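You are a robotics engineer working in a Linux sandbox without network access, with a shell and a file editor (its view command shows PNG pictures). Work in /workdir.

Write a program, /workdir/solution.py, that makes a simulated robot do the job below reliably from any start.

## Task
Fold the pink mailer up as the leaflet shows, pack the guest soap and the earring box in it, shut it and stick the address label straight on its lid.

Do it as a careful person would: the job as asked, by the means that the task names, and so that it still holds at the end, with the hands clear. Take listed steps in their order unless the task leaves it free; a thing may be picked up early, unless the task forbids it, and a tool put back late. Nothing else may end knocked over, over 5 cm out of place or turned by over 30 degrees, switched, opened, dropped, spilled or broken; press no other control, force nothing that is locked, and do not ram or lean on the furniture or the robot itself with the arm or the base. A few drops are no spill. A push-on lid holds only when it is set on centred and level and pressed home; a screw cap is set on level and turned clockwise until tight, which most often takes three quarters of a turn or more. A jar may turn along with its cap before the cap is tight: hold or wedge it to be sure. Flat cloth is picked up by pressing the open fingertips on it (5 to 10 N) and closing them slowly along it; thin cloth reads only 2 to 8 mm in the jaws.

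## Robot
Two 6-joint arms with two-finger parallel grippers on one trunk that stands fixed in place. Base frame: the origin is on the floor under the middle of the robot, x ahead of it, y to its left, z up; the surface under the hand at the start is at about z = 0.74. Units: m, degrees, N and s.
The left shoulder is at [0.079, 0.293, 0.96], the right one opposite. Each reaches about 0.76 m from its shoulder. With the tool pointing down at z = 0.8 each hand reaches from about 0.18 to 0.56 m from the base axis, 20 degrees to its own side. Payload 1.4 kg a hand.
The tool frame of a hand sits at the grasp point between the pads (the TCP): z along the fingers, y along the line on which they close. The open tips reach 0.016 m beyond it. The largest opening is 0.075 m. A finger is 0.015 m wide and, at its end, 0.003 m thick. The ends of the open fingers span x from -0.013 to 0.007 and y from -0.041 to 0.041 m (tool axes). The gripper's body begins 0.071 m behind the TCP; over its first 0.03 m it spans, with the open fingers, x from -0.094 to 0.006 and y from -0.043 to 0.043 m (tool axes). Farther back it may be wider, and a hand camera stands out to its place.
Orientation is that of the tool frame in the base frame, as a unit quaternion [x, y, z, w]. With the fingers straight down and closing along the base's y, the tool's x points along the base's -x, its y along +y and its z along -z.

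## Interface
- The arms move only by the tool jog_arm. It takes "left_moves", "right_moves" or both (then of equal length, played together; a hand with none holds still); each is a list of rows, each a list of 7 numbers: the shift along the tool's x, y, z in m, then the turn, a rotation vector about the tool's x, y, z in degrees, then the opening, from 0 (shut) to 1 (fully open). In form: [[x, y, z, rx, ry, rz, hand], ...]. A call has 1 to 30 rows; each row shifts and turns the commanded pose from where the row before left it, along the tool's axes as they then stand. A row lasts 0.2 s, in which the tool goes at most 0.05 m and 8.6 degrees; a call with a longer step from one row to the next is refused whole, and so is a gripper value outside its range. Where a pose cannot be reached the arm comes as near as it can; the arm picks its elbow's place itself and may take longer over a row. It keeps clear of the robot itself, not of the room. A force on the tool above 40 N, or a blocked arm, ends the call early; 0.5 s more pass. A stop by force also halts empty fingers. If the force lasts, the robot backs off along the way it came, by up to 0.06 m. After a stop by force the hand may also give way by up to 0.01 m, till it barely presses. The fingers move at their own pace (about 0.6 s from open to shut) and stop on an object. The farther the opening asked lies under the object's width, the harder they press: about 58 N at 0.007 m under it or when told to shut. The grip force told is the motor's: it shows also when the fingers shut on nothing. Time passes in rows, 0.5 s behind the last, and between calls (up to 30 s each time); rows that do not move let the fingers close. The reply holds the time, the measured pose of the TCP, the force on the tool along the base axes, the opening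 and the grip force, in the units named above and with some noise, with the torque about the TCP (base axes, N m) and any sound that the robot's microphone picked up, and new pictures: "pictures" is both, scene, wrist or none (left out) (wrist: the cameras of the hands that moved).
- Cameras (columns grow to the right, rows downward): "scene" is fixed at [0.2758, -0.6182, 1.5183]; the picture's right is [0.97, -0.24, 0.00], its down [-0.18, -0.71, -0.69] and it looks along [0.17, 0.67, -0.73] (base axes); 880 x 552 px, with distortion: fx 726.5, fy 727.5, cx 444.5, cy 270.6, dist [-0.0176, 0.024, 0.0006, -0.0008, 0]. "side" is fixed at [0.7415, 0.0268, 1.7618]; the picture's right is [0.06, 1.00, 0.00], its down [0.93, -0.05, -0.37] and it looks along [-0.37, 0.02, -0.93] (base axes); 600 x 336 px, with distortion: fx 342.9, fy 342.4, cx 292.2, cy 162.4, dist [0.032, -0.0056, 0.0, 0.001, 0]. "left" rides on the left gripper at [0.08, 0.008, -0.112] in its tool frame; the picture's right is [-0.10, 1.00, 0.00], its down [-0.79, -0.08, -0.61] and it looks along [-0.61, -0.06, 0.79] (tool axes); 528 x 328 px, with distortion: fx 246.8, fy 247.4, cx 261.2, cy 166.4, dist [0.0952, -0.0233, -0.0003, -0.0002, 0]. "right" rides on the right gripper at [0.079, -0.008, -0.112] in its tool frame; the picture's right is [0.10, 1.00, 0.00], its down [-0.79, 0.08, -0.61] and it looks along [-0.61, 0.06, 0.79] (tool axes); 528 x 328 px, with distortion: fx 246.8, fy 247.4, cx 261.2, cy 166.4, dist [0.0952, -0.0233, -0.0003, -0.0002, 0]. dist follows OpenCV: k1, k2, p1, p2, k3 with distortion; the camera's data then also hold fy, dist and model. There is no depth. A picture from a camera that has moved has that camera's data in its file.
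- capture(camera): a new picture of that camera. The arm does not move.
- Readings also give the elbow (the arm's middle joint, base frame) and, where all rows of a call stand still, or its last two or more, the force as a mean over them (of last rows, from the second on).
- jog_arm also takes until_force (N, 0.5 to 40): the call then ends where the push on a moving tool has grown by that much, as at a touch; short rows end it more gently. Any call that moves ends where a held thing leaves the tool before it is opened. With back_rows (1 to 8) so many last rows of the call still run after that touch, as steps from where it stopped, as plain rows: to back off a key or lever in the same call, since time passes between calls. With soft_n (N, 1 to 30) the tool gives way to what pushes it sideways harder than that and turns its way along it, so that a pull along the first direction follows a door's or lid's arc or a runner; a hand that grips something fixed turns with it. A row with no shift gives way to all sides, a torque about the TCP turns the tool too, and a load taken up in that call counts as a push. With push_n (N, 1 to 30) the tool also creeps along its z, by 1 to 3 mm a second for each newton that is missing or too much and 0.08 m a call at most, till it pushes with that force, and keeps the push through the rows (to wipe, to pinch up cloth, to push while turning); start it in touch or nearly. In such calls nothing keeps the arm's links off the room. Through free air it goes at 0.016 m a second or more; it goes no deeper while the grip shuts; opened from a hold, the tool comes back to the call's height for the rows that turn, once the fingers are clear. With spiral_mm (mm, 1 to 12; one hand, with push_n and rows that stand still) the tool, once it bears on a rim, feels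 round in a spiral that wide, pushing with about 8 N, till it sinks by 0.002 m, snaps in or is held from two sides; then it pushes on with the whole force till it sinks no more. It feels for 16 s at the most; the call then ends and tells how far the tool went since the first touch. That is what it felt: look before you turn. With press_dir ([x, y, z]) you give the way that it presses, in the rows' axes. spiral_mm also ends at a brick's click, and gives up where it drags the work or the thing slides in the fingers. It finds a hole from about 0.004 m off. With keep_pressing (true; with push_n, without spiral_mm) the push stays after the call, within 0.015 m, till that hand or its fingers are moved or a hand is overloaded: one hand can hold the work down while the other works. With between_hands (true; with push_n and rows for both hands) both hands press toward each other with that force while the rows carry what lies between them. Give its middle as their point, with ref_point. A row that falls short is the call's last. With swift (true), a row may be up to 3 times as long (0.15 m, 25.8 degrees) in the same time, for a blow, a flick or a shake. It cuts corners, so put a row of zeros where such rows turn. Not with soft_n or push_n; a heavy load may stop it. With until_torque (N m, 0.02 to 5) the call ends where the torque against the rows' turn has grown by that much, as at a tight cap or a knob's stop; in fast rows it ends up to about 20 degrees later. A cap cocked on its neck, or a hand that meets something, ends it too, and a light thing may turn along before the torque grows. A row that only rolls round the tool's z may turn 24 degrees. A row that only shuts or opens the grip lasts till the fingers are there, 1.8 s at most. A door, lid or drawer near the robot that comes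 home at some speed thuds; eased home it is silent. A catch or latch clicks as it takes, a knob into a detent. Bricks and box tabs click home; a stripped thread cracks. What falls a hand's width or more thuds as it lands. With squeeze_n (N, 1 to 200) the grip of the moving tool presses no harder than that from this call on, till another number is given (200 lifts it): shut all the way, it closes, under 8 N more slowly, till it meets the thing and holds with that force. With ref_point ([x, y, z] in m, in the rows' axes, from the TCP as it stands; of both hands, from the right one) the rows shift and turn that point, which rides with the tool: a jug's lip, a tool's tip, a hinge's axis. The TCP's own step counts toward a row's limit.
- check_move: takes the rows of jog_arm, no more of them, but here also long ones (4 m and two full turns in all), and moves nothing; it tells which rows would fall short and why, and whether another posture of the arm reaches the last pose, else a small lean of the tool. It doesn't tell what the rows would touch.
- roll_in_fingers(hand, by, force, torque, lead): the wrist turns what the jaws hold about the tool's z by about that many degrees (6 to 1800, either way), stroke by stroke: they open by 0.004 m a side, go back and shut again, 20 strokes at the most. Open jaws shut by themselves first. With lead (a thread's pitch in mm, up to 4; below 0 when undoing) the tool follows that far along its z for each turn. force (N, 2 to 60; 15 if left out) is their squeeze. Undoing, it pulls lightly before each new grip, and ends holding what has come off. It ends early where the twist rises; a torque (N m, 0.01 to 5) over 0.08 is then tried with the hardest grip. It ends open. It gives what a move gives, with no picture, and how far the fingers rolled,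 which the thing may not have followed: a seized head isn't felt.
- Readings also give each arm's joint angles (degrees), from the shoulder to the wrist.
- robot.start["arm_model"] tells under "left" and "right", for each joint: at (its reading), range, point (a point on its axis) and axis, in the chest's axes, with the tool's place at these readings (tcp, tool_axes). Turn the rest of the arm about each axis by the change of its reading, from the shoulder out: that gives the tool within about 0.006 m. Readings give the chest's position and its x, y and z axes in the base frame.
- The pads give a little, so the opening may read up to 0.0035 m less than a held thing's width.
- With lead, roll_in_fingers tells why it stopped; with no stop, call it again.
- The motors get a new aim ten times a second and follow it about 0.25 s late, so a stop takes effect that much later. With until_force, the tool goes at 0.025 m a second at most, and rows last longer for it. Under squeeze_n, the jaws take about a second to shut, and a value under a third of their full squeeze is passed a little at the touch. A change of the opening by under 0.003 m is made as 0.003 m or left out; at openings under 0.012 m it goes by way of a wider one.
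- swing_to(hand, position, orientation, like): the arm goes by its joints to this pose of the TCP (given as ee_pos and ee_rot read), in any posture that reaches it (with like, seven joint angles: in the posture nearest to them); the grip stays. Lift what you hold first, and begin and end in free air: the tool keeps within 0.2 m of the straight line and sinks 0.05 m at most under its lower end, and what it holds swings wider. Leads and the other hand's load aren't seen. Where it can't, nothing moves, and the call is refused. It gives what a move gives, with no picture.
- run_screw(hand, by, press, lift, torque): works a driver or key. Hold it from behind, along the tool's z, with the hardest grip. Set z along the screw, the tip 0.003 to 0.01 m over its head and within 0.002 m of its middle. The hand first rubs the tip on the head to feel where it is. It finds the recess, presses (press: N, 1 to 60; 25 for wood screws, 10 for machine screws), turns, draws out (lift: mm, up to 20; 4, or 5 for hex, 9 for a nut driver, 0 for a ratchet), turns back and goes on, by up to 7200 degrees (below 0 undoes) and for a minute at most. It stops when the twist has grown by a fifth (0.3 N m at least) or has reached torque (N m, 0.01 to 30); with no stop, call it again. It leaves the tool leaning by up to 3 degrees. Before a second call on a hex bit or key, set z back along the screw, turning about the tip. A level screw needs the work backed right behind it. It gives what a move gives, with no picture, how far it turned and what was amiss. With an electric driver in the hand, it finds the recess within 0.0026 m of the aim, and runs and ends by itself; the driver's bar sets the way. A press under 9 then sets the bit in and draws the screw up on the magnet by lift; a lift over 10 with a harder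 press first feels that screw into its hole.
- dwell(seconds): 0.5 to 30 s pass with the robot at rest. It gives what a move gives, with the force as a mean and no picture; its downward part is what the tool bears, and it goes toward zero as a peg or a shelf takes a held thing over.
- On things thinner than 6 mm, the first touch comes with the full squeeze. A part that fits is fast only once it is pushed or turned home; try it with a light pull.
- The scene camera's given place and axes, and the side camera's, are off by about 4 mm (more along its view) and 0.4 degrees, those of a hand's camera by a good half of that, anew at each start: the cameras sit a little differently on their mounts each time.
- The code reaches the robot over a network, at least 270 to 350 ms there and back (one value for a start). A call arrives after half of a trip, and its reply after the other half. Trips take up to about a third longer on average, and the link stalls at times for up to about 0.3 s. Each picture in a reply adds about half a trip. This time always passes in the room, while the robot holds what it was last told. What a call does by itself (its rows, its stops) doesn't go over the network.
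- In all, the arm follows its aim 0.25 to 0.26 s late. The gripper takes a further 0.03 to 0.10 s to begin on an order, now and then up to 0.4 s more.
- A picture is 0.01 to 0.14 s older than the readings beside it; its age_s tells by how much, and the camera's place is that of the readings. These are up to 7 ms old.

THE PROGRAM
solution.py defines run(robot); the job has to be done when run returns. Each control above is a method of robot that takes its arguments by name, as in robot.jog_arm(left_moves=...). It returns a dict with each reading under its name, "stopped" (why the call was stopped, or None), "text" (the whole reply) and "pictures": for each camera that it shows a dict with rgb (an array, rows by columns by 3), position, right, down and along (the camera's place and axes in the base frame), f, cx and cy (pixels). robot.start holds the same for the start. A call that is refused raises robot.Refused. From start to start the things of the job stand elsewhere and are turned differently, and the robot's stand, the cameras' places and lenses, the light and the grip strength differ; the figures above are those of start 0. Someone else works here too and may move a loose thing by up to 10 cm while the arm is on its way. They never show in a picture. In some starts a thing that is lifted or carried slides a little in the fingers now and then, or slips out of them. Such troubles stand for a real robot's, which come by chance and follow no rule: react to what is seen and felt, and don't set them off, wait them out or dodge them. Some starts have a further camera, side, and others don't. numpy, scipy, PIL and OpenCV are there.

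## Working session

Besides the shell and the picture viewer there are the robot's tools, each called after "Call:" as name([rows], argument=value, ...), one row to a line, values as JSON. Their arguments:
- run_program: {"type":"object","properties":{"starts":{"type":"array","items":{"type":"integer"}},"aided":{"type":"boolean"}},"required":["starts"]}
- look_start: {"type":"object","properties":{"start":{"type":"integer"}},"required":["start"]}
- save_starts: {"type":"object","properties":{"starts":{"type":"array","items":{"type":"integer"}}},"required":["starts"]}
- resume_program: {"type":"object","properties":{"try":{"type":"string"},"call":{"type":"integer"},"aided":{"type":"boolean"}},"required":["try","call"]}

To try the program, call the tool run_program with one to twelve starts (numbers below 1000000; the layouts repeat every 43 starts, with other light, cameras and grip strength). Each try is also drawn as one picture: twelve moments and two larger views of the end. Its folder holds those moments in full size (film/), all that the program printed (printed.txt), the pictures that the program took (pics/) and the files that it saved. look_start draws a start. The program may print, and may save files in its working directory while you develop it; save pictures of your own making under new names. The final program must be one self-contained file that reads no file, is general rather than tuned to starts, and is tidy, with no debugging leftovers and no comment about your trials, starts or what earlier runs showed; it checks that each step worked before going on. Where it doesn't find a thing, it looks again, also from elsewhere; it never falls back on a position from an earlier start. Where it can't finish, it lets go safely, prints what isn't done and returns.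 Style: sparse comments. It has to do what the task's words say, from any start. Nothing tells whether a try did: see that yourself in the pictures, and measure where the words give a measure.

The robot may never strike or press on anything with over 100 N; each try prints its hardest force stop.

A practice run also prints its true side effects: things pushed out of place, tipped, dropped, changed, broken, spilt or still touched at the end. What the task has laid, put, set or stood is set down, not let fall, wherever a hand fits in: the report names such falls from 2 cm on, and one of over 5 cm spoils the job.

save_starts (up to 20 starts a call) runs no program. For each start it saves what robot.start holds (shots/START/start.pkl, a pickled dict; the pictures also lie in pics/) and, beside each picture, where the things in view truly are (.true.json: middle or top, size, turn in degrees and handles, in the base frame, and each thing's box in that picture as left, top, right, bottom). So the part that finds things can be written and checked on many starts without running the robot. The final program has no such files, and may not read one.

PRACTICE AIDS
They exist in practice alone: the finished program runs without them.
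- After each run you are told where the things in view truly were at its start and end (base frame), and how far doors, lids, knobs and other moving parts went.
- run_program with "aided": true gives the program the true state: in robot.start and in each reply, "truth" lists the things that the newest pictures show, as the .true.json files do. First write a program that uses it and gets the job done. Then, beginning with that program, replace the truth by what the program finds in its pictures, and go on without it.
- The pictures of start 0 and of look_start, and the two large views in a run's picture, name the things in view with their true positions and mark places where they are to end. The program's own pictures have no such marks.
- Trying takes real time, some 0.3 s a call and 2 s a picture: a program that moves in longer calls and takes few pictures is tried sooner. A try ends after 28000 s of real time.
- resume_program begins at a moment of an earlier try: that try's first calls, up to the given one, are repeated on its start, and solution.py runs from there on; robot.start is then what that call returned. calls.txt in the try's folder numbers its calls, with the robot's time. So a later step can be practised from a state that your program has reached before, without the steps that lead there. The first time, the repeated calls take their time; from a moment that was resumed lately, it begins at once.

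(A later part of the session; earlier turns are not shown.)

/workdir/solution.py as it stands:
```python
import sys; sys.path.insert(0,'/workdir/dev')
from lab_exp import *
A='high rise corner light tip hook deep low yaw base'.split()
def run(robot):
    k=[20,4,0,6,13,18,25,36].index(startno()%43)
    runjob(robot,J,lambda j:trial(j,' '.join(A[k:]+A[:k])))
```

```bash
cd /workdir; sed -i 's/    j.feeder=F=j.truth(.label.)/    j.feeder=F=j.truth("label"); j.leaflet=flat_pose(2000,0,-90)/' dev/lab_exp.py; grep -n leaflet dev/lab_exp.py; cat dev/dry.py; cat /tmp/lt.py
```

```text
15:    j.feeder=F=j.truth("label"); j.leaflet=flat_pose(2000,0,-90)
import sys,os; sys.path.insert(0,'/workdir/dev'); sys.path.insert(0,'/workdir')
import solution, harness
for n in sys.argv[1:]:
    os.makedirs(f'/tmp/d_start{n}',exist_ok=True); os.chdir(f'/tmp/d_start{n}')
    f=harness.Fake(int(n),getattr(solution,'RESS',{}).get(int(n))); solution.run(f); print(n,'calls',f.n,'sim time',round(f.r['clock']))
import sys,pickle,numpy as np
np.set_printoptions(suppress=True,precision=2,linewidth=200)
L=pickle.load(open(f'/workdir/runs/{sys.argv[1]}/log.pkl','rb')); a,b=map(int,sys.argv[2].split('-'))
for e in L:
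    if a<=e['n']<=b:
        T={t['name']:t for t in e.get('truth') or []}; l=T.get('address label'); f=T.get('label feeder')
        print(e['n'],e['tag'],np.array(e['right_contact_force']),np.array(e['right_moment']),e['right_width'],e['right_grasp_force'],e.get('heard',''),l and (l['centre'],l['size'],l['yaw'],l['tilt'],l['foot_top_z']),f and (f['centre'],f['tilt'],f['size']))
--
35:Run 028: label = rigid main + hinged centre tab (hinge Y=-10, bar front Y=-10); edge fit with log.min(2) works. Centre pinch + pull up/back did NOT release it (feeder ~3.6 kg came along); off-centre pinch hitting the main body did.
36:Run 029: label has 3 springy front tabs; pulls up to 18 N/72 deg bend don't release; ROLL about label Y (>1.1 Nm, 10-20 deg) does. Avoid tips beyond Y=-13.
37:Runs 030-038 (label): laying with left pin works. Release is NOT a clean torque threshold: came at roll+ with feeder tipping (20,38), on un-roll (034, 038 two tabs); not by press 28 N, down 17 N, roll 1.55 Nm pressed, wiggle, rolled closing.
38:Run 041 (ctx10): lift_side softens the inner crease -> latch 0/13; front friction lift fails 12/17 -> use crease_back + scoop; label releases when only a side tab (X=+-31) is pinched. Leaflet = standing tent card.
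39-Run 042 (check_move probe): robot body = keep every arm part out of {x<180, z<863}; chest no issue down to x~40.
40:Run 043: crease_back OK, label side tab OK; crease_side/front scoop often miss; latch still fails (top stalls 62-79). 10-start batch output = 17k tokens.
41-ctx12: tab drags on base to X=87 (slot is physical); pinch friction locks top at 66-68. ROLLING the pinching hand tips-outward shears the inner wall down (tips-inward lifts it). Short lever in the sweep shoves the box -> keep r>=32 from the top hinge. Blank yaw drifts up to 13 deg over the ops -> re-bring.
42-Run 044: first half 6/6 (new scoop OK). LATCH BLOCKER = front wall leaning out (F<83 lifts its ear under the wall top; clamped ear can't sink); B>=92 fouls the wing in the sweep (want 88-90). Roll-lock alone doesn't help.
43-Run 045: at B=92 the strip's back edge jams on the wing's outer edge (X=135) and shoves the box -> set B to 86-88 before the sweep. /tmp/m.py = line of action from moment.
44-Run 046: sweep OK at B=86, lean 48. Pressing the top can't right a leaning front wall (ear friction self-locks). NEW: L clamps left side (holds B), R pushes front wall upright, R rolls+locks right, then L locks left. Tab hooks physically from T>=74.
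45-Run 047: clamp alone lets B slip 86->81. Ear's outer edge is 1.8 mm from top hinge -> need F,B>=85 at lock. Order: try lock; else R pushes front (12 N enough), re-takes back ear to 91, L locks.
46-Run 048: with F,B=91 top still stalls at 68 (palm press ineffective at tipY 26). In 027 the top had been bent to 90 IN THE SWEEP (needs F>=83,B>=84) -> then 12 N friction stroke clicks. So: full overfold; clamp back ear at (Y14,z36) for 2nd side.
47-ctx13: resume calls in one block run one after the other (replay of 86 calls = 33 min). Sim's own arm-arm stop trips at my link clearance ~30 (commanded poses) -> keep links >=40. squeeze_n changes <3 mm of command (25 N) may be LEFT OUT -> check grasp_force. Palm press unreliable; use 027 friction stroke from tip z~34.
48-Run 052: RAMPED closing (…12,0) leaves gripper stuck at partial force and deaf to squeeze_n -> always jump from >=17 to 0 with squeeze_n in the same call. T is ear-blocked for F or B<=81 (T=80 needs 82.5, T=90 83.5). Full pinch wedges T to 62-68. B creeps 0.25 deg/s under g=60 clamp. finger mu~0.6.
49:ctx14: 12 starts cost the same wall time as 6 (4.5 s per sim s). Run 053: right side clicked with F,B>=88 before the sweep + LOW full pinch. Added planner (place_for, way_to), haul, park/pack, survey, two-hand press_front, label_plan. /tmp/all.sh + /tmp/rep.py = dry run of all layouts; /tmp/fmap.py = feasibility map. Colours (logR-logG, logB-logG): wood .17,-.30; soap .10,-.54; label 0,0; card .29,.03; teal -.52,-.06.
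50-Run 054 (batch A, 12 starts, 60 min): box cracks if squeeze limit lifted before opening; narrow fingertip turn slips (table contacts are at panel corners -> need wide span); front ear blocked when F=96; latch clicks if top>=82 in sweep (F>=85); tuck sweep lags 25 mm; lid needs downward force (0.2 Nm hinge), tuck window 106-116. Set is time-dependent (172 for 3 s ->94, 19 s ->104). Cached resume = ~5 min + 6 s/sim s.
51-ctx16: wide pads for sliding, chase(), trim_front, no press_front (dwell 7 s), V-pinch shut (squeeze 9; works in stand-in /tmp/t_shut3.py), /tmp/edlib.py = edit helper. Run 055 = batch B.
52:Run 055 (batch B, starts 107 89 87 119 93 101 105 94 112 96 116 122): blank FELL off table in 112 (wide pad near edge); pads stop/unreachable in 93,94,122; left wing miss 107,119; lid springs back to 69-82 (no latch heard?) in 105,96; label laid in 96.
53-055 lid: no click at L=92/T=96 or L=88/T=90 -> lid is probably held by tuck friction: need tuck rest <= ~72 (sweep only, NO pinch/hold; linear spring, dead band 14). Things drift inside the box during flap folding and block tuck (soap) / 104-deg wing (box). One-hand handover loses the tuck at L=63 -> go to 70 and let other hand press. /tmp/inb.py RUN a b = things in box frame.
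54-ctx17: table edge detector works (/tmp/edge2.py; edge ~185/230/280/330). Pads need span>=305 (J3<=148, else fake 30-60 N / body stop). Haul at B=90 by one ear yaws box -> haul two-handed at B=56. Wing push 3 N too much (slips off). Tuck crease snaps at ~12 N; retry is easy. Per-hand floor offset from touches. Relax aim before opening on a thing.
55-
56-## ctx17
57-Vision merged into dev/core.py (View normalised by tint, Sight, Tracker, find_block, table_edge). dev/boot.py boots a Job on a logged run; dev/synth.py renders synthetic wrist views.
```

```bash
cd /workdir; export OMP_NUM_THREADS=1; timeout 300 python3 dev/dry.py 20 4 0 6 13 18 25 36 2>&1 | tail -30; grep -h @ /tmp/d_start20/log.txt | head -20
```

```text
call 31 clearance (8, 'righttip', 'FEEDER', 3)
call 32 clearance (9, 'righttip', 'FEEDER', 0)
call 33 clearance (9, 'righttip', 'FEEDER', 0)
call 34 clearance (23, 'rightfinger', 'FEEDER', 0)
call 36 clearance (8, 'righttip', 'FEEDER', 6)
call 37 clearance (9, 'righttip', 'FEEDER', 0)
call 38 clearance (19, 'righttip', 'FEEDER', 1)
call 39 clearance (23, 'rightfinger', 'FEEDER', 0)
call 40 clearance (8, 'righttip', 'FEEDER', 3)
call 41 clearance (8, 'righttip', 'FEEDER', 0)
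call 42 clearance (15, 'righttip', 'FEEDER', 0)
call 43 clearance (20, 'righttip', 'FEEDER', 0)
call 46 clearance (8, 'righttip', 'FEEDER', 7)
call 47 clearance (8, 'righttip', 'FEEDER', 0)
call 48 clearance (16, 'righttip', 'FEEDER', 0)
call 49 clearance (23, 'rightfinger', 'FEEDER', 0)
call 50 clearance (8, 'righttip', 'FEEDER', 3)
call 51 clearance (10, 'righttip', 'FEEDER', 0)
call 52 clearance (18, 'righttip', 'FEEDER', 0)
call 54 clearance (8, 'righttip', 'FEEDER', 6)
call 55 clearance (8, 'righttip', 'FEEDER', 0)
call 56 clearance (15, 'righttip', 'FEEDER', 0)
call 57 clearance (16, 'righttip', 'FEEDER', 1)
call 58 clearance (22, 'rightfinger', 'FEEDER', 0)
call 59 clearance (8, 'righttip', 'FEEDER', 3)
call 60 clearance (8, 'righttip', 'FEEDER', 0)
call 61 clearance (14, 'rightfinger', 'FEEDER', 0)
call 62 clearance (20, 'rightfinger', 'FEEDER', 0)
call 63 clearance (8, 'righttip', 'FEEDER', 3)
36 calls 55 sim time 121
  @grip 15 0 1
  @== high
  @== rise
  @== corner
  @== light
  @== tip
  @== hook
  @== deep
  @== low
  @== yaw
  @== base
```

Call:
run_program(starts=[20,4,0,6,13,18,25,36], aided=true)

```text
start 20: the program ran to its end; ended at 35 s after 12 calls; force stops 0; side effects: order label is still touched; picture: runs/058_start20/film.png
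truly, at the start (base frame, m): pink mailer middle [0.438, 0.045, 0.741], turned -86.0 degrees; guest soap middle [0.679, 0.22, 0.749], turned 51.0 degrees; pink mailer inside top [0.442, 0.046, 0.743], turned -86.0 degrees; earring box middle [0.375, 0.306, 0.749], turned -77.0 degrees; address label middle [0.61, -0.24, 0.815], turned -64.0 degrees; pink mailer right front ear middle [0.365, -0.073, 0.741], turned to -0.0 degrees (shut 90.0, open 0.0); pink mailer front wall middle [0.356, 0.04, 0.741], turned to 0.0 degrees (shut 90.0, open 0.0); pink mailer left front ear middle [0.349, 0.152, 0.741], turned to -0.0 degrees (shut 90.0, open 0.0); pink mailer left inner wall middle [0.424, 0.236, 0.741], turned to -0.0 degrees (shut 90.0, open 0.0); pink mailer left wall top middle [0.426, 0.203, 0.741], turned to -0.0 degrees (shut 90.0, open 0.0); pink mailer left outer wall middle [0.429, 0.169, 0.741], turned to -0.0 degrees (shut 90.0, open 0.0); pink mailer right outer wall middle [0.446, -0.078, 0.741], turned to -0.0 degrees (shut 90.0, open 0.0); pink mailer right wall top middle [0.449, -0.112, 0.741], turned to -0.0 degrees (shut 90.0, open 0.0); pink mailer right inner wall middle [0.451, -0.145, 0.741], turned to -0.0 degrees (shut 90.0, open 0.0); pink mailer left back ear middle [0.51, 0.163, 0.741], turned to 0.0 degrees (shut 90.0, open 0.0); pink mailer right back ear middle [0.526, -0.061, 0.741], turned to 0.0 degrees (shut 90.0, open 0.0)
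truly, at the end (base frame, m): pink mailer middle [0.438, 0.045, 0.741], turned -86.0 degrees; guest soap middle [0.679, 0.22, 0.749], turned 51.0 degrees; pink mailer inside top [0.442, 0.046, 0.743], turned -86.0 degrees; earring box middle [0.375, 0.306, 0.749], turned -77.0 degrees; address label middle [0.609, -0.241, 0.834], turned -62.0 degrees; label feeder middle [0.655, -0.218, 0.777], turned -64.0 degrees; pink mailer left inner wall middle [0.424, 0.236, 0.741], turned to -0.0 degrees (shut 90.0, open 0.0); pink mailer right inner wall middle [0.451, -0.145, 0.741], turned to -0.0 degrees (shut 90.0, open 0.0); pink mailer left wall top middle [0.426, 0.203, 0.741], turned to -0.0 degrees (shut 90.0, open 0.0); pink mailer right wall top middle [0.449, -0.112, 0.741], turned to -0.0 degrees (shut 90.0, open 0.0); pink mailer right back ear middle [0.526, -0.061, 0.741], turned to 0.0 degrees (shut 90.0, open 0.0); pink mailer left outer wall middle [0.429, 0.169, 0.741], turned to -0.0 degrees (shut 90.0, open 0.0); pink mailer right lid wing middle [0.607, -0.047, 0.741], turned to 0.0 degrees (shut 90.0, open 0.0); pink mailer left front ear middle [0.349, 0.152, 0.741], turned to -0.0 degrees (shut 90.0, open 0.0); pink mailer right outer wall middle [0.446, -0.078, 0.741], turned to -0.0 degrees (shut 90.0, open 0.0); pink mailer left back ear middle [0.51, 0.163, 0.741], turned to 0.0 degrees (shut 90.0, open 0.0)
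truly, parts that move: pink mailer right front ear turns from 90 (shut) to 0 (open) degrees: -0 at the start, -0 to -0 on the way, -0 at the end; pink mailer front wall turns from 90 (shut) to 0 (open) degrees: 0 at the start, 0 to 0 on the way, 0 at the end; pink mailer left front ear turns from 90 (shut) to 0 (open) degrees: -0 at the start, -0 to -0 on the way, -0 at the end; pink mailer left inner wall turns from 90 (shut) to 0 (open) degrees: -0 at the start, -0 to -0 on the way, -0 at the end; pink mailer left wall top turns from 90 (shut) to 0 (open) degrees: -0 at the start, -0 to -0 on the way, -0 at the end; pink mailer left outer wall turns from 90 (shut) to 0 (open) degrees: -0 at the start, -0 to -0 on the way, -0 at the end; pink mailer right outer wall turns from 90 (shut) to 0 (open) degrees: -0 at the start, -0 to -0 on the way, -0 at the end; pink mailer right wall top turns from 90 (shut) to 0 (open) degrees: -0 at the start, -0 to -0 on the way, -0 at the end

start 4: the program ran to its end; ended at 45 s after 16 calls; force stops 0; side effects: order label is still touched; picture: runs/058_start4/film.png
truly, at the start (base frame, m): pink mailer middle [0.468, 0.057, 0.741], turned -105.0 degrees; guest soap middle [0.55, 0.389, 0.749], turned 145.0 degrees; pink mailer inside top [0.472, 0.056, 0.743], turned -105.0 degrees; earring box middle [0.404, 0.296, 0.749], turned -113.0 degrees; address label middle [0.543, -0.255, 0.815], turned -104.0 degrees; pink mailer left front ear middle [0.418, 0.186, 0.741], turned to -0.0 degrees (shut 90.0, open 0.0); pink mailer right front ear middle [0.362, -0.031, 0.741], turned to -0.0 degrees (shut 90.0, open 0.0); pink mailer front wall middle [0.389, 0.078, 0.741], turned to 0.0 degrees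 (shut 90.0, open 0.0); pink mailer left outer wall middle [0.499, 0.177, 0.741], turned to -0.0 degrees (shut 90.0, open 0.0); pink mailer left wall top middle [0.508, 0.21, 0.741], turned to -0.0 degrees (shut 90.0, open 0.0); pink mailer left inner wall middle [0.516, 0.242, 0.741], turned to -0.0 degrees (shut 90.0, open 0.0); pink mailer right inner wall middle [0.42, -0.127, 0.741], turned to -0.0 degrees (shut 90.0, open 0.0); pink mailer right wall top middle [0.429, -0.095, 0.741], turned to -0.0 degrees (shut 90.0, open 0.0); pink mailer right outer wall middle [0.437, -0.063, 0.741], turned to -0.0 degrees (shut 90.0, open 0.0); pink mailer left back ear middle [0.574, 0.146, 0.741], turned to 0.0 degrees (shut 90.0, open 0.0); pink mailer right back ear middle [0.518, -0.072, 0.741], turned to 0.0 degrees (shut 90.0, open 0.0)
truly, at the end (base frame, m): pink mailer middle [0.468, 0.057, 0.741], turned -105.0 degrees; guest soap middle [0.55, 0.389, 0.749], turned 145.0 degrees; pink mailer inside top [0.472, 0.056, 0.743], turned -105.0 degrees; earring box middle [0.404, 0.296, 0.749], turned -113.0 degrees; address label middle [0.544, -0.25, 0.838], turned -104.0 degrees; label feeder middle [0.591, -0.267, 0.777], turned -104.0 degrees; pink mailer right inner wall middle [0.42, -0.127, 0.741], turned to -0.0 degrees (shut 90.0, open 0.0); pink mailer right back ear middle [0.518, -0.072, 0.741], turned to 0.0 degrees (shut 90.0, open 0.0); pink mailer right wall top middle [0.429, -0.095, 0.741], turned to -0.0 degrees (shut 90.0, open 0.0); pink mailer right lid wing middle [0.599, -0.084, 0.741], turned to 0.0 degrees (shut 90.0, open 0.0); pink mailer right outer wall middle [0.437, -0.063, 0.741], turned to -0.0 degrees (shut 90.0, open 0.0);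 pink mailer left front ear middle [0.418, 0.186, 0.741], turned to -0.0 degrees (shut 90.0, open 0.0); pink mailer right front ear middle [0.362, -0.031, 0.741], turned to -0.0 degrees (shut 90.0, open 0.0); pink mailer left inner wall middle [0.516, 0.242, 0.741], turned to -0.0 degrees (shut 90.0, open 0.0); pink mailer back wall middle [0.548, 0.037, 0.741], turned to -0.0 degrees (shut 90.0, open 0.0); pink mailer left wall top middle [0.508, 0.21, 0.741], turned to -0.0 degrees (shut 90.0, open 0.0)
truly, parts that move: pink mailer left front ear turns from 90 (shut) to 0 (open) degrees: -0 at the start, -0 to -0 on the way, -0 at the end; pink mailer right front ear turns from 90 (shut) to 0 (open) degrees: -0 at the start, -0 to -0 on the way, -0 at the end; pink mailer front wall turns from 90 (shut) to 0 (open) degrees: 0 at the start, 0 to 0 on the way, 0 at the end; pink mailer left outer wall turns from 90 (shut) to 0 (open) degrees: -0 at the start, -0 to -0 on the way, -0 at the end; pink mailer left wall top turns from 90 (shut) to 0 (open) degrees: -0 at the start, -0 to -0 on the way, -0 at the end; pink mailer left inner wall turns from 90 (shut) to 0 (open) degrees: -0 at the start, -0 to -0 on the way, -0 at the end; pink mailer right inner wall turns from 90 (shut) to 0 (open) degrees: -0 at the start, -0 to -0 on the way, -0 at the end; pink mailer right wall top turns from 90 (shut) to 0 (open) degrees: -0 at the start, -0 to -0 on the way, -0 at the end

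start 0: the program ran to its end; ended at 38 s after 14 calls; force stops 0; side effects: order label is still touched; picture: runs/058_start0/film.png
truly, at the start (base frame, m): pink mailer middle [0.386, -0.06, 0.741], turned -70.0 degrees; guest soap middle [0.367, 0.275, 0.749], turned 19.0 degrees; pink mailer inside top [0.39, -0.059, 0.743], turned -70.0 degrees; earring box middle [0.305, 0.379, 0.749], turned 116.0 degrees; address label middle [0.536, -0.235, 0.815], turned -65.0 degrees; pink mailer left inner wall middle [0.319, 0.119, 0.741], turned to -0.0 degrees (shut 90.0, open 0.0); pink mailer left wall top middle [0.331, 0.088, 0.741], turned to -0.0 degrees (shut 90.0, open 0.0); pink mailer left outer wall middle [0.343, 0.056, 0.741], turned to -0.0 degrees (shut 90.0, open 0.0); pink mailer left back ear middle [0.422, 0.073, 0.741], turned to 0.0 degrees (shut 90.0, open 0.0); pink mailer front wall middle [0.309, -0.089, 0.741], turned to 0.0 degrees (shut 90.0, open 0.0); pink mailer left front ear middle [0.271, 0.017, 0.741], turned to -0.0 degrees (shut 90.0, open 0.0); pink mailer left lid wing middle [0.502, 0.094, 0.741], turned to 0.0 degrees (shut 90.0, open 0.0); pink mailer right front ear middle [0.35, -0.194, 0.741], turned to -0.0 degrees (shut 90.0, open 0.0); pink mailer back wall middle [0.463, -0.032, 0.741], turned to -0.0 degrees (shut 90.0, open 0.0); pink mailer right outer wall middle [0.429, -0.176, 0.741], turned to -0.0 degrees (shut 90.0, open 0.0); pink mailer lid middle [0.538, -0.004, 0.741], turned to -0.0 degrees (shut 90.0, open 0.0)
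truly, at the end (base frame, m): pink mailer middle [0.386, -0.06, 0.741], turned -70.0 degrees; guest soap middle [0.367, 0.275, 0.749], turned 19.0 degrees; pink mailer inside top [0.39, -0.059, 0.743], turned -70.0 degrees; earring box middle [0.305, 0.379, 0.749], turned 116.0 degrees; address label middle [0.538, -0.239, 0.836], turned -66.0 degrees; label feeder middle [0.582, -0.214, 0.777], turned -65.0 degrees; pink mailer right inner wall middle [0.452, -0.239, 0.741], turned to -0.0 degrees (shut 90.0, open 0.0); pink mailer right wall top middle [0.441, -0.208, 0.741], turned to -0.0 degrees (shut 90.0, open 0.0); pink mailer right outer wall middle [0.429, -0.176, 0.741], turned to -0.0 degrees (shut 90.0, open 0.0); pink mailer right back ear middle [0.501, -0.138, 0.741], turned to 0.0 degrees (shut 90.0, open 0.0); pink mailer right lid wing middle [0.575, -0.101, 0.741], turned to 0.0 degrees (shut 90.0, open 0.0); pink mailer right front ear middle [0.35, -0.194, 0.741], turned to -0.0 degrees (shut 90.0, open 0.0); pink mailer back wall middle [0.463, -0.032, 0.741], turned to -0.0 degrees (shut 90.0, open 0.0); pink mailer left inner wall middle [0.319, 0.119, 0.741], turned to -0.0 degrees (shut 90.0, open 0.0); pink mailer lid middle [0.538, -0.004, 0.741], turned to -0.0 degrees (shut 90.0, open 0.0); pink mailer front wall middle [0.309, -0.089, 0.741], turned to 0.0 degrees (shut 90.0, open 0.0)
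truly, parts that move: pink mailer left inner wall turns from 90 (shut) to 0 (open) degrees: -0 at the start, -0 to -0 on the way, -0 at the end; pink mailer left wall top turns from 90 (shut) to 0 (open) degrees: -0 at the start, -0 to -0 on the way, -0 at the end; pink mailer left outer wall turns from 90 (shut) to 0 (open) degrees: -0 at the start, -0 to -0 on the way, -0 at the end; pink mailer left back ear turns from 90 (shut) to 0 (open) degrees: 0 at the start, 0 to 0 on the way, 0 at the end; pink mailer front wall turns from 90 (shut) to 0 (open) degrees: 0 at the start, 0 to 0 on the way, 0 at the end; pink mailer left front ear turns from 90 (shut) to 0 (open) degrees: -0 at the start, -0 to -0 on the way, -0 at the end; pink mailer left lid wing turns from 90 (shut) to 0 (open) degrees: 0 at the start, 0 to 0 on the way, 0 at the end; pink mailer right front ear turns from 90 (shut) to 0 (open) degrees: -0 at the start, -0 to -0 on the way, -0 at the end

start 6: the program ran to its end; ended at 43 s after 15 calls; force stops 0; side effects: order label is still touched; picture: runs/058_start6/film.png
truly, at the start (base frame, m): pink mailer middle [0.46, 0.02, 0.741], turned -66.0 degrees; guest soap middle [0.545, 0.398, 0.749], turned 137.0 degrees; pink mailer inside top [0.464, 0.021, 0.743], turned -66.0 degrees; earring box middle [0.434, 0.327, 0.749], turned -9.0 degrees; address label middle [0.409, -0.36, 0.815], turned -68.0 degrees; pink mailer right front ear middle [0.432, -0.116, 0.741], turned to -0.0 degrees (shut 90.0, open 0.0); pink mailer front wall middle [0.385, -0.014, 0.741], turned to 0.0 degrees (shut 90.0, open 0.0); pink mailer left inner wall middle [0.383, 0.194, 0.741], turned to -0.0 degrees (shut 90.0, open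 0.0); pink mailer right outer wall middle [0.51, -0.094, 0.741], turned to -0.0 degrees (shut 90.0, open 0.0); pink mailer left wall top middle [0.396, 0.164, 0.741], turned to -0.0 degrees (shut 90.0, open 0.0); pink mailer left front ear middle [0.341, 0.09, 0.741], turned to -0.0 degrees (shut 90.0, open 0.0); pink mailer right wall top middle [0.524, -0.125, 0.741], turned to -0.0 degrees (shut 90.0, open 0.0); pink mailer left outer wall middle [0.41, 0.133, 0.741], turned to -0.0 degrees (shut 90.0, open 0.0); pink mailer right inner wall middle [0.537, -0.155, 0.741], turned to -0.0 degrees (shut 90.0, open 0.0); label feeder middle [0.456, -0.342, 0.777], turned -68.0 degrees; pink mailer left back ear middle [0.488, 0.155, 0.741], turned to 0.0 degrees (shut 90.0, open 0.0)
truly, at the end (base frame, m): pink mailer middle [0.46, 0.02, 0.741], turned -66.0 degrees; guest soap middle [0.545, 0.398, 0.749], turned 137.0 degrees; pink mailer inside top [0.464, 0.021, 0.743], turned -66.0 degrees; earring box middle [0.434, 0.327, 0.749], turned -9.0 degrees; address label middle [0.406, -0.362, 0.831], turned -66.0 degrees; label feeder middle [0.456, -0.342, 0.777], turned -68.0 degrees; pink mailer left inner wall middle [0.383, 0.194, 0.741], turned to -0.0 degrees (shut 90.0, open 0.0); pink mailer left wall top middle [0.396, 0.164, 0.741], turned to -0.0 degrees (shut 90.0, open 0.0); pink mailer left outer wall middle [0.41, 0.133, 0.741], turned to -0.0 degrees (shut 90.0, open 0.0); pink mailer left back ear middle [0.488, 0.155, 0.741], turned to 0.0 degrees (shut 90.0, open 0.0); pink mailer right inner wall middle [0.537, -0.155, 0.741], turned to -0.0 degrees (shut 90.0, open 0.0); pink mailer right front ear middle [0.432, -0.116, 0.741], turned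 to -0.0 degrees (shut 90.0, open 0.0); pink mailer left front ear middle [0.341, 0.09, 0.741], turned to -0.0 degrees (shut 90.0, open 0.0); pink mailer right wall top middle [0.524, -0.125, 0.741], turned to -0.0 degrees (shut 90.0, open 0.0); pink mailer left lid wing middle [0.567, 0.181, 0.741], turned to 0.0 degrees (shut 90.0, open 0.0); pink mailer right outer wall middle [0.51, -0.094, 0.741], turned to -0.0 degrees (shut 90.0, open 0.0)
truly, parts that move: pink mailer right front ear turns from 90 (shut) to 0 (open) degrees: -0 at the start, -0 to -0 on the way, -0 at the end; pink mailer front wall turns from 90 (shut) to 0 (open) degrees: 0 at the start, 0 to 0 on the way, 0 at the end; pink mailer left inner wall turns from 90 (shut) to 0 (open) degrees: -0 at the start, -0 to -0 on the way, -0 at the end; pink mailer right outer wall turns from 90 (shut) to 0 (open) degrees: -0 at the start, -0 to -0 on the way, -0 at the end; pink mailer left wall top turns from 90 (shut) to 0 (open) degrees: -0 at the start, -0 to -0 on the way, -0 at the end; pink mailer left front ear turns from 90 (shut) to 0 (open) degrees: -0 at the start, -0 to -0 on the way, -0 at the end; pink mailer right wall top turns from 90 (shut) to 0 (open) degrees: -0 at the start, -0 to -0 on the way, -0 at the end; pink mailer left outer wall turns from 90 (shut) to 0 (open) degrees: -0 at the start, -0 to -0 on the way, -0 at the end

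start 13: the program ran to its end; ended at 119 s after 51 calls; force stops 0; side effects: order label is still touched; picture: runs/058_start13/film.png
truly, at the start (base frame, m): pink mailer middle [0.351, 0.052, 0.741], turned -112.0 degrees; guest soap middle [0.466, 0.409, 0.749], turned 110.0 degrees; pink mailer inside top [0.354, 0.051, 0.743], turned -112.0 degrees; earring box middle [0.607, 0.202, 0.749], turned 167.0 degrees; address label middle [0.523, -0.252, 0.815], turned -118.0 degrees; pink mailer left front ear middle [0.317, 0.186, 0.741], turned to -0.0 degrees (shut 90.0, open 0.0); pink mailer left outer wall middle [0.396, 0.167, 0.741], turned to -0.0 degrees (shut 90.0, open 0.0); pink mailer left wall top middle [0.409, 0.199, 0.741], turned to -0.0 degrees (shut 90.0, open 0.0); pink mailer left inner wall middle [0.421, 0.23, 0.741], turned to -0.0 degrees (shut 90.0, open 0.0); pink mailer front wall middle [0.275, 0.082, 0.741], turned to 0.0 degrees (shut 90.0, open 0.0); pink mailer left back ear middle [0.467, 0.127, 0.741], turned to 0.0 degrees (shut 90.0, open 0.0); pink mailer right front ear middle [0.234, -0.023, 0.741], turned to -0.0 degrees (shut 90.0, open 0.0); pink mailer right outer wall middle [0.305, -0.063, 0.741], turned to -0.0 degrees (shut 90.0, open 0.0); pink mailer right wall top middle [0.292, -0.095, 0.741], turned to -0.0 degrees (shut 90.0, open 0.0); pink mailer right inner wall middle [0.28, -0.125, 0.741], turned to -0.0 degrees (shut 90.0, open 0.0); pink mailer back wall middle [0.427, 0.022, 0.741], turned to -0.0 degrees (shut 90.0, open 0.0)
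truly, at the end (base frame, m): pink mailer middle [0.351, 0.052, 0.741], turned -112.0 degrees; guest soap middle [0.466, 0.409, 0.749], turned 110.0 degrees; pink mailer inside top [0.354, 0.051, 0.743], turned -112.0 degrees; earring box middle [0.607, 0.202, 0.749], turned 167.0 degrees; address label middle [0.527, -0.248, 0.836], turned -117.0 degrees; label feeder middle [0.568, -0.276, 0.777], turned -118.0 degrees; pink mailer right lid wing middle [0.463, -0.105, 0.741], turned to 0.0 degrees (shut 90.0, open 0.0); pink mailer right back ear middle [0.384, -0.082, 0.741], turned to 0.0 degrees (shut 90.0, open 0.0); pink mailer tuck flap middle [0.573, -0.036, 0.741], turned to -0.0 degrees (shut 90.0, open 0.0); pink mailer left inner wall middle [0.421, 0.23, 0.741], turned to -0.0 degrees (shut 90.0, open 0.0); pink mailer lid middle [0.502, -0.008, 0.741], turned to -0.0 degrees (shut 90.0, open 0.0); pink mailer left front ear middle [0.317, 0.186, 0.741], turned to -0.0 degrees (shut 90.0, open 0.0); pink mailer left wall top middle [0.409, 0.199, 0.741], turned to -0.0 degrees (shut 90.0, open 0.0); pink mailer left outer wall middle [0.396, 0.167, 0.741], turned to -0.0 degrees (shut 90.0, open 0.0); pink mailer right inner wall middle [0.28, -0.125, 0.741], turned to -0.0 degrees (shut 90.0, open 0.0); pink mailer right wall top middle [0.292, -0.095, 0.741], turned to -0.0 degrees (shut 90.0, open 0.0)
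truly, parts that move: pink mailer left front ear turns from 90 (shut) to 0 (open) degrees: -0 at the start, -0 to -0 on the way, -0 at the end; pink mailer left outer wall turns from 90 (shut) to 0 (open) degrees: -0 at the start, -0 to -0 on the way, -0 at the end; pink mailer left wall top turns from 90 (shut) to 0 (open) degrees: -0 at the start, -0 to -0 on the way, -0 at the end; pink mailer left inner wall turns from 90 (shut) to 0 (open) degrees: -0 at the start, -0 to -0 on the way, -0 at the end; pink mailer front wall turns from 90 (shut) to 0 (open) degrees: 0 at the start, 0 to 0 on the way, 0 at the end; pink mailer left back ear turns from 90 (shut) to 0 (open) degrees: 0 at the start, 0 to 0 on the way, 0 at the end; pink mailer right front ear turns from 90 (shut) to 0 (open) degrees: -0 at the start, -0 to -0 on the way, -0 at the end; pink mailer right outer wall turns from 90 (shut) to 0 (open) degrees: -0 at the start, -0 to -0 on the way, -0 at the end

start 18: the program ran to its end; ended at 37 s after 12 calls; force stops 0; side effects: order label is still touched; picture: runs/058_start18/film.png
truly, at the start (base frame, m): pink mailer middle [0.361, -0.016, 0.741], turned -96.0 degrees; guest soap middle [0.591, 0.206, 0.749], turned 6.0 degrees; pink mailer inside top [0.365, -0.017, 0.743], turned -96.0 degrees; earring box middle [0.331, 0.255, 0.749], turned -107.0 degrees; address label middle [0.414, -0.447, 0.815], turned -123.0 degrees; pink mailer right outer wall middle [0.348, -0.14, 0.741], turned to -0.0 degrees (shut 90.0, open 0.0); pink mailer left front ear middle [0.293, 0.104, 0.741], turned to -0.0 degrees (shut 90.0, open 0.0); pink mailer right front ear middle [0.269, -0.12, 0.741], turned to -0.0 degrees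 (shut 90.0, open 0.0); pink mailer right wall top middle [0.344, -0.173, 0.741], turned to -0.0 degrees (shut 90.0, open 0.0); pink mailer left outer wall middle [0.374, 0.107, 0.741], turned to -0.0 degrees (shut 90.0, open 0.0); pink mailer right inner wall middle [0.341, -0.206, 0.741], turned to -0.0 degrees (shut 90.0, open 0.0); pink mailer left wall top middle [0.378, 0.141, 0.741], turned to -0.0 degrees (shut 90.0, open 0.0); pink mailer front wall middle [0.28, -0.008, 0.741], turned to 0.0 degrees (shut 90.0, open 0.0); pink mailer left inner wall middle [0.381, 0.174, 0.741], turned to -0.0 degrees (shut 90.0, open 0.0); pink mailer right back ear middle [0.429, -0.137, 0.741], turned to 0.0 degrees (shut 90.0, open 0.0); pink mailer left back ear middle [0.453, 0.087, 0.741], turned to 0.0 degrees (shut 90.0, open 0.0)
truly, at the end (base frame, m): pink mailer middle [0.361, -0.016, 0.741], turned -96.0 degrees; guest soap middle [0.591, 0.206, 0.749], turned 6.0 degrees; pink mailer inside top [0.365, -0.017, 0.743], turned -96.0 degrees; earring box middle [0.331, 0.255, 0.749], turned -107.0 degrees; address label middle [0.411, -0.446, 0.833], turned -126.0 degrees; label feeder middle [0.456, -0.475, 0.777], turned -123.0 degrees; pink mailer right inner wall middle [0.341, -0.206, 0.741], turned to -0.0 degrees (shut 90.0, open 0.0); pink mailer right wall top middle [0.344, -0.173, 0.741], turned to -0.0 degrees (shut 90.0, open 0.0); pink mailer left inner wall middle [0.381, 0.174, 0.741], turned to -0.0 degrees (shut 90.0, open 0.0); pink mailer left wall top middle [0.378, 0.141, 0.741], turned to -0.0 degrees (shut 90.0, open 0.0); pink mailer right back ear middle [0.429, -0.137, 0.741], turned to 0.0 degrees (shut 90.0, open 0.0); pink mailer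 right outer wall middle [0.348, -0.14, 0.741], turned to -0.0 degrees (shut 90.0, open 0.0); pink mailer right lid wing middle [0.512, -0.137, 0.741], turned to 0.0 degrees (shut 90.0, open 0.0); pink mailer left outer wall middle [0.374, 0.107, 0.741], turned to -0.0 degrees (shut 90.0, open 0.0); pink mailer left front ear middle [0.293, 0.104, 0.741], turned to -0.0 degrees (shut 90.0, open 0.0); pink mailer right front ear middle [0.269, -0.12, 0.741], turned to -0.0 degrees (shut 90.0, open 0.0)
truly, parts that move: pink mailer right outer wall turns from 90 (shut) to 0 (open) degrees: -0 at the start, -0 to -0 on the way, -0 at the end; pink mailer left front ear turns from 90 (shut) to 0 (open) degrees: -0 at the start, -0 to -0 on the way, -0 at the end; pink mailer right front ear turns from 90 (shut) to 0 (open) degrees: -0 at the start, -0 to -0 on the way, -0 at the end; pink mailer right wall top turns from 90 (shut) to 0 (open) degrees: -0 at the start, -0 to -0 on the way, -0 at the end; pink mailer left outer wall turns from 90 (shut) to 0 (open) degrees: -0 at the start, -0 to -0 on the way, -0 at the end; pink mailer right inner wall turns from 90 (shut) to 0 (open) degrees: -0 at the start, -0 to -0 on the way, -0 at the end; pink mailer left wall top turns from 90 (shut) to 0 (open) degrees: -0 at the start, -0 to -0 on the way, -0 at the end; pink mailer front wall turns from 90 (shut) to 0 (open) degrees: 0 at the start, 0 to 0 on the way, 0 at the end

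start 25: the program ran to its end; ended at 58 s after 22 calls; force stops 0; side effects: order label is still touched; picture: runs/058_start25/film.png
truly, at the start (base frame, m): pink mailer middle [0.292, 0.095, 0.741], turned -88.0 degrees; guest soap middle [0.449, 0.282, 0.749], turned -14.0 degrees; pink mailer inside top [0.296, 0.095, 0.743], turned -88.0 degrees; earring box middle [0.393, 0.404, 0.749], turned 20.0 degrees; address label middle [0.536, -0.273, 0.815], turned -125.0 degrees; pink mailer right outer wall middle [0.295, -0.029, 0.741], turned to -0.0 degrees (shut 90.0, open 0.0); pink mailer right wall top middle [0.296, -0.063, 0.741], turned to -0.0 degrees (shut 90.0, open 0.0); pink mailer right front ear middle [0.214, -0.02, 0.741], turned to -0.0 degrees (shut 90.0, open 0.0); pink mailer right inner wall middle [0.297, -0.096, 0.741], turned to -0.0 degrees (shut 90.0, open 0.0); pink mailer right back ear middle [0.375, -0.015, 0.741], turned to 0.0 degrees (shut 90.0, open 0.0); pink mailer front wall middle [0.21, 0.093, 0.741], turned to 0.0 degrees (shut 90.0, open 0.0); pink mailer back wall middle [0.374, 0.097, 0.741], turned to -0.0 degrees (shut 90.0, open 0.0); pink mailer left inner wall middle [0.286, 0.286, 0.741], turned to -0.0 degrees (shut 90.0, open 0.0); pink mailer right lid wing middle [0.457, -0.005, 0.741], turned to 0.0 degrees (shut 90.0, open 0.0); pink mailer left wall top middle [0.287, 0.253, 0.741], turned to -0.0 degrees (shut 90.0, open 0.0); pink mailer left outer wall middle [0.288, 0.219, 0.741], turned to -0.0 degrees (shut 90.0, open 0.0)
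truly, at the end (base frame, m): pink mailer middle [0.292, 0.095, 0.741], turned -88.0 degrees; guest soap middle [0.449, 0.282, 0.749], turned -14.0 degrees; pink mailer inside top [0.296, 0.095, 0.743], turned -88.0 degrees; earring box middle [0.393, 0.404, 0.749], turned 20.0 degrees; address label middle [0.527, -0.27, 0.832], turned -139.0 degrees; label feeder middle [0.577, -0.301, 0.777], turned -125.0 degrees; pink mailer left inner wall middle [0.286, 0.286, 0.741], turned to -0.0 degrees (shut 90.0, open 0.0); pink mailer left wall top middle [0.287, 0.253, 0.741], turned to -0.0 degrees (shut 90.0, open 0.0); pink mailer left back ear middle [0.369, 0.21, 0.741], turned to 0.0 degrees (shut 90.0, open 0.0); pink mailer left outer wall middle [0.288, 0.219, 0.741], turned to -0.0 degrees (shut 90.0, open 0.0); pink mailer left lid wing middle [0.451, 0.204, 0.741], turned to 0.0 degrees (shut 90.0, open 0.0); pink mailer right lid wing middle [0.457, -0.005, 0.741], turned to 0.0 degrees (shut 90.0, open 0.0); pink mailer left front ear middle [0.208, 0.205, 0.741], turned to -0.0 degrees (shut 90.0, open 0.0); pink mailer right back ear middle [0.375, -0.015, 0.741], turned to 0.0 degrees (shut 90.0, open 0.0); pink mailer right inner wall middle [0.297, -0.096, 0.741], turned to -0.0 degrees (shut 90.0, open 0.0); pink mailer back wall middle [0.374, 0.097, 0.741], turned to -0.0 degrees (shut 90.0, open 0.0)
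truly, parts that move: pink mailer right outer wall turns from 90 (shut) to 0 (open) degrees: -0 at the start, -0 to -0 on the way, -0 at the end; pink mailer right wall top turns from 90 (shut) to 0 (open) degrees: -0 at the start, -0 to -0 on the way, -0 at the end; pink mailer right front ear turns from 90 (shut) to 0 (open) degrees: -0 at the start, -0 to -0 on the way, -0 at the end; pink mailer right inner wall turns from 90 (shut) to 0 (open) degrees: -0 at the start, -0 to -0 on the way, -0 at the end; pink mailer right back ear turns from 90 (shut) to 0 (open) degrees: 0 at the start, 0 to 0 on the way, 0 at the end; pink mailer front wall turns from 90 (shut) to 0 (open) degrees: 0 at the start, 0 to 0 on the way, 0 at the end; pink mailer back wall turns from 90 (shut) to 0 (open) degrees: -0 at the start, -0 to -0 on the way, -0 at the end; pink mailer left inner wall turns from 90 (shut) to 0 (open) degrees: -0 at the start, -0 to -0 on the way, -0 at the end

start 36: the program ran to its end; ended at 65 s after 26 calls; force stops 0; side effects: order label is still touched; picture: runs/058_start36/film.png
truly, at the start (base frame, m): pink mailer middle [0.528, -0.051, 0.741], turned 89.0 degrees; guest soap middle [0.411, 0.32, 0.749], turned -67.0 degrees; pink mailer inside top [0.524, -0.051, 0.743], turned 89.0 degrees; earring box middle [0.518, 0.415, 0.749], turned 90.0 degrees; address label middle [0.464, -0.361, 0.815], turned -124.0 degrees; pink mailer left lid wing middle [0.364, -0.153, 0.741], turned to 0.0 degrees (shut 90.0, open 0.0); pink mailer tuck flap middle [0.289, -0.047, 0.741], turned to -0.0 degrees (shut 90.0, open 0.0); pink mailer lid middle [0.366, -0.048, 0.741], turned to -0.0 degrees (shut 90.0, open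 0.0); pink mailer left back ear middle [0.446, -0.162, 0.741], turned to 0.0 degrees (shut 90.0, open 0.0); pink mailer back wall middle [0.446, -0.05, 0.741], turned to -0.0 degrees (shut 90.0, open 0.0); pink mailer right lid wing middle [0.367, 0.056, 0.741], turned to 0.0 degrees (shut 90.0, open 0.0); pink mailer right back ear middle [0.45, 0.063, 0.741], turned to 0.0 degrees (shut 90.0, open 0.0); pink mailer left outer wall middle [0.526, -0.175, 0.741], turned to -0.0 degrees (shut 90.0, open 0.0); pink mailer left wall top middle [0.526, -0.209, 0.741], turned to -0.0 degrees (shut 90.0, open 0.0); pink mailer left inner wall middle [0.525, -0.242, 0.741], turned to -0.0 degrees (shut 90.0, open 0.0); pink mailer right inner wall middle [0.531, 0.14, 0.741], turned to -0.0 degrees (shut 90.0, open 0.0)
truly, at the end (base frame, m): pink mailer middle [0.528, -0.051, 0.741], turned 89.0 degrees; guest soap middle [0.411, 0.32, 0.749], turned -67.0 degrees; pink mailer inside top [0.524, -0.051, 0.743], turned 89.0 degrees; earring box middle [0.518, 0.415, 0.749], turned 90.0 degrees; address label middle [0.465, -0.359, 0.838], turned -126.0 degrees; label feeder middle [0.506, -0.389, 0.777], turned -124.0 degrees; pink mailer left inner wall middle [0.525, -0.242, 0.741], turned to -0.0 degrees (shut 90.0, open 0.0); pink mailer left wall top middle [0.526, -0.209, 0.741], turned to -0.0 degrees (shut 90.0, open 0.0); pink mailer left back ear middle [0.446, -0.162, 0.741], turned to 0.0 degrees (shut 90.0, open 0.0); pink mailer left outer wall middle [0.526, -0.175, 0.741], turned to -0.0 degrees (shut 90.0, open 0.0); pink mailer left lid wing middle [0.364, -0.153, 0.741], turned to 0.0 degrees (shut 90.0, open 0.0); pink mailer left front ear middle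 [0.607, -0.165, 0.741], turned to -0.0 degrees (shut 90.0, open 0.0); pink mailer back wall middle [0.446, -0.05, 0.741], turned to -0.0 degrees (shut 90.0, open 0.0); pink mailer lid middle [0.366, -0.048, 0.741], turned to -0.0 degrees (shut 90.0, open 0.0); pink mailer front wall middle [0.61, -0.053, 0.741], turned to 0.0 degrees (shut 90.0, open 0.0); pink mailer right inner wall middle [0.531, 0.14, 0.741], turned to -0.0 degrees (shut 90.0, open 0.0)
truly, parts that move: pink mailer left lid wing turns from 90 (shut) to 0 (open) degrees: 0 at the start, 0 to 0 on the way, 0 at the end; pink mailer tuck flap turns from 90 (shut) to 0 (open) degrees: -0 at the start, -0 to -0 on the way, -0 at the end; pink mailer lid turns from 90 (shut) to 0 (open) degrees: -0 at the start, -0 to -0 on the way, -0 at the end; pink mailer left back ear turns from 90 (shut) to 0 (open) degrees: 0 at the start, 0 to 0 on the way, 0 at the end; pink mailer back wall turns from 90 (shut) to 0 (open) degrees: -0 at the start, -0 to -0 on the way, -0 at the end; pink mailer right lid wing turns from 90 (shut) to 0 (open) degrees: 0 at the start, 0 to 0 on the way, 0 at the end; pink mailer right back ear turns from 90 (shut) to 0 (open) degrees: 0 at the start, 0 to 0 on the way, 0 at the end; pink mailer left outer wall turns from 90 (shut) to 0 (open) degrees: -0 at the start, -0 to -0 on the way, -0 at the end
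```

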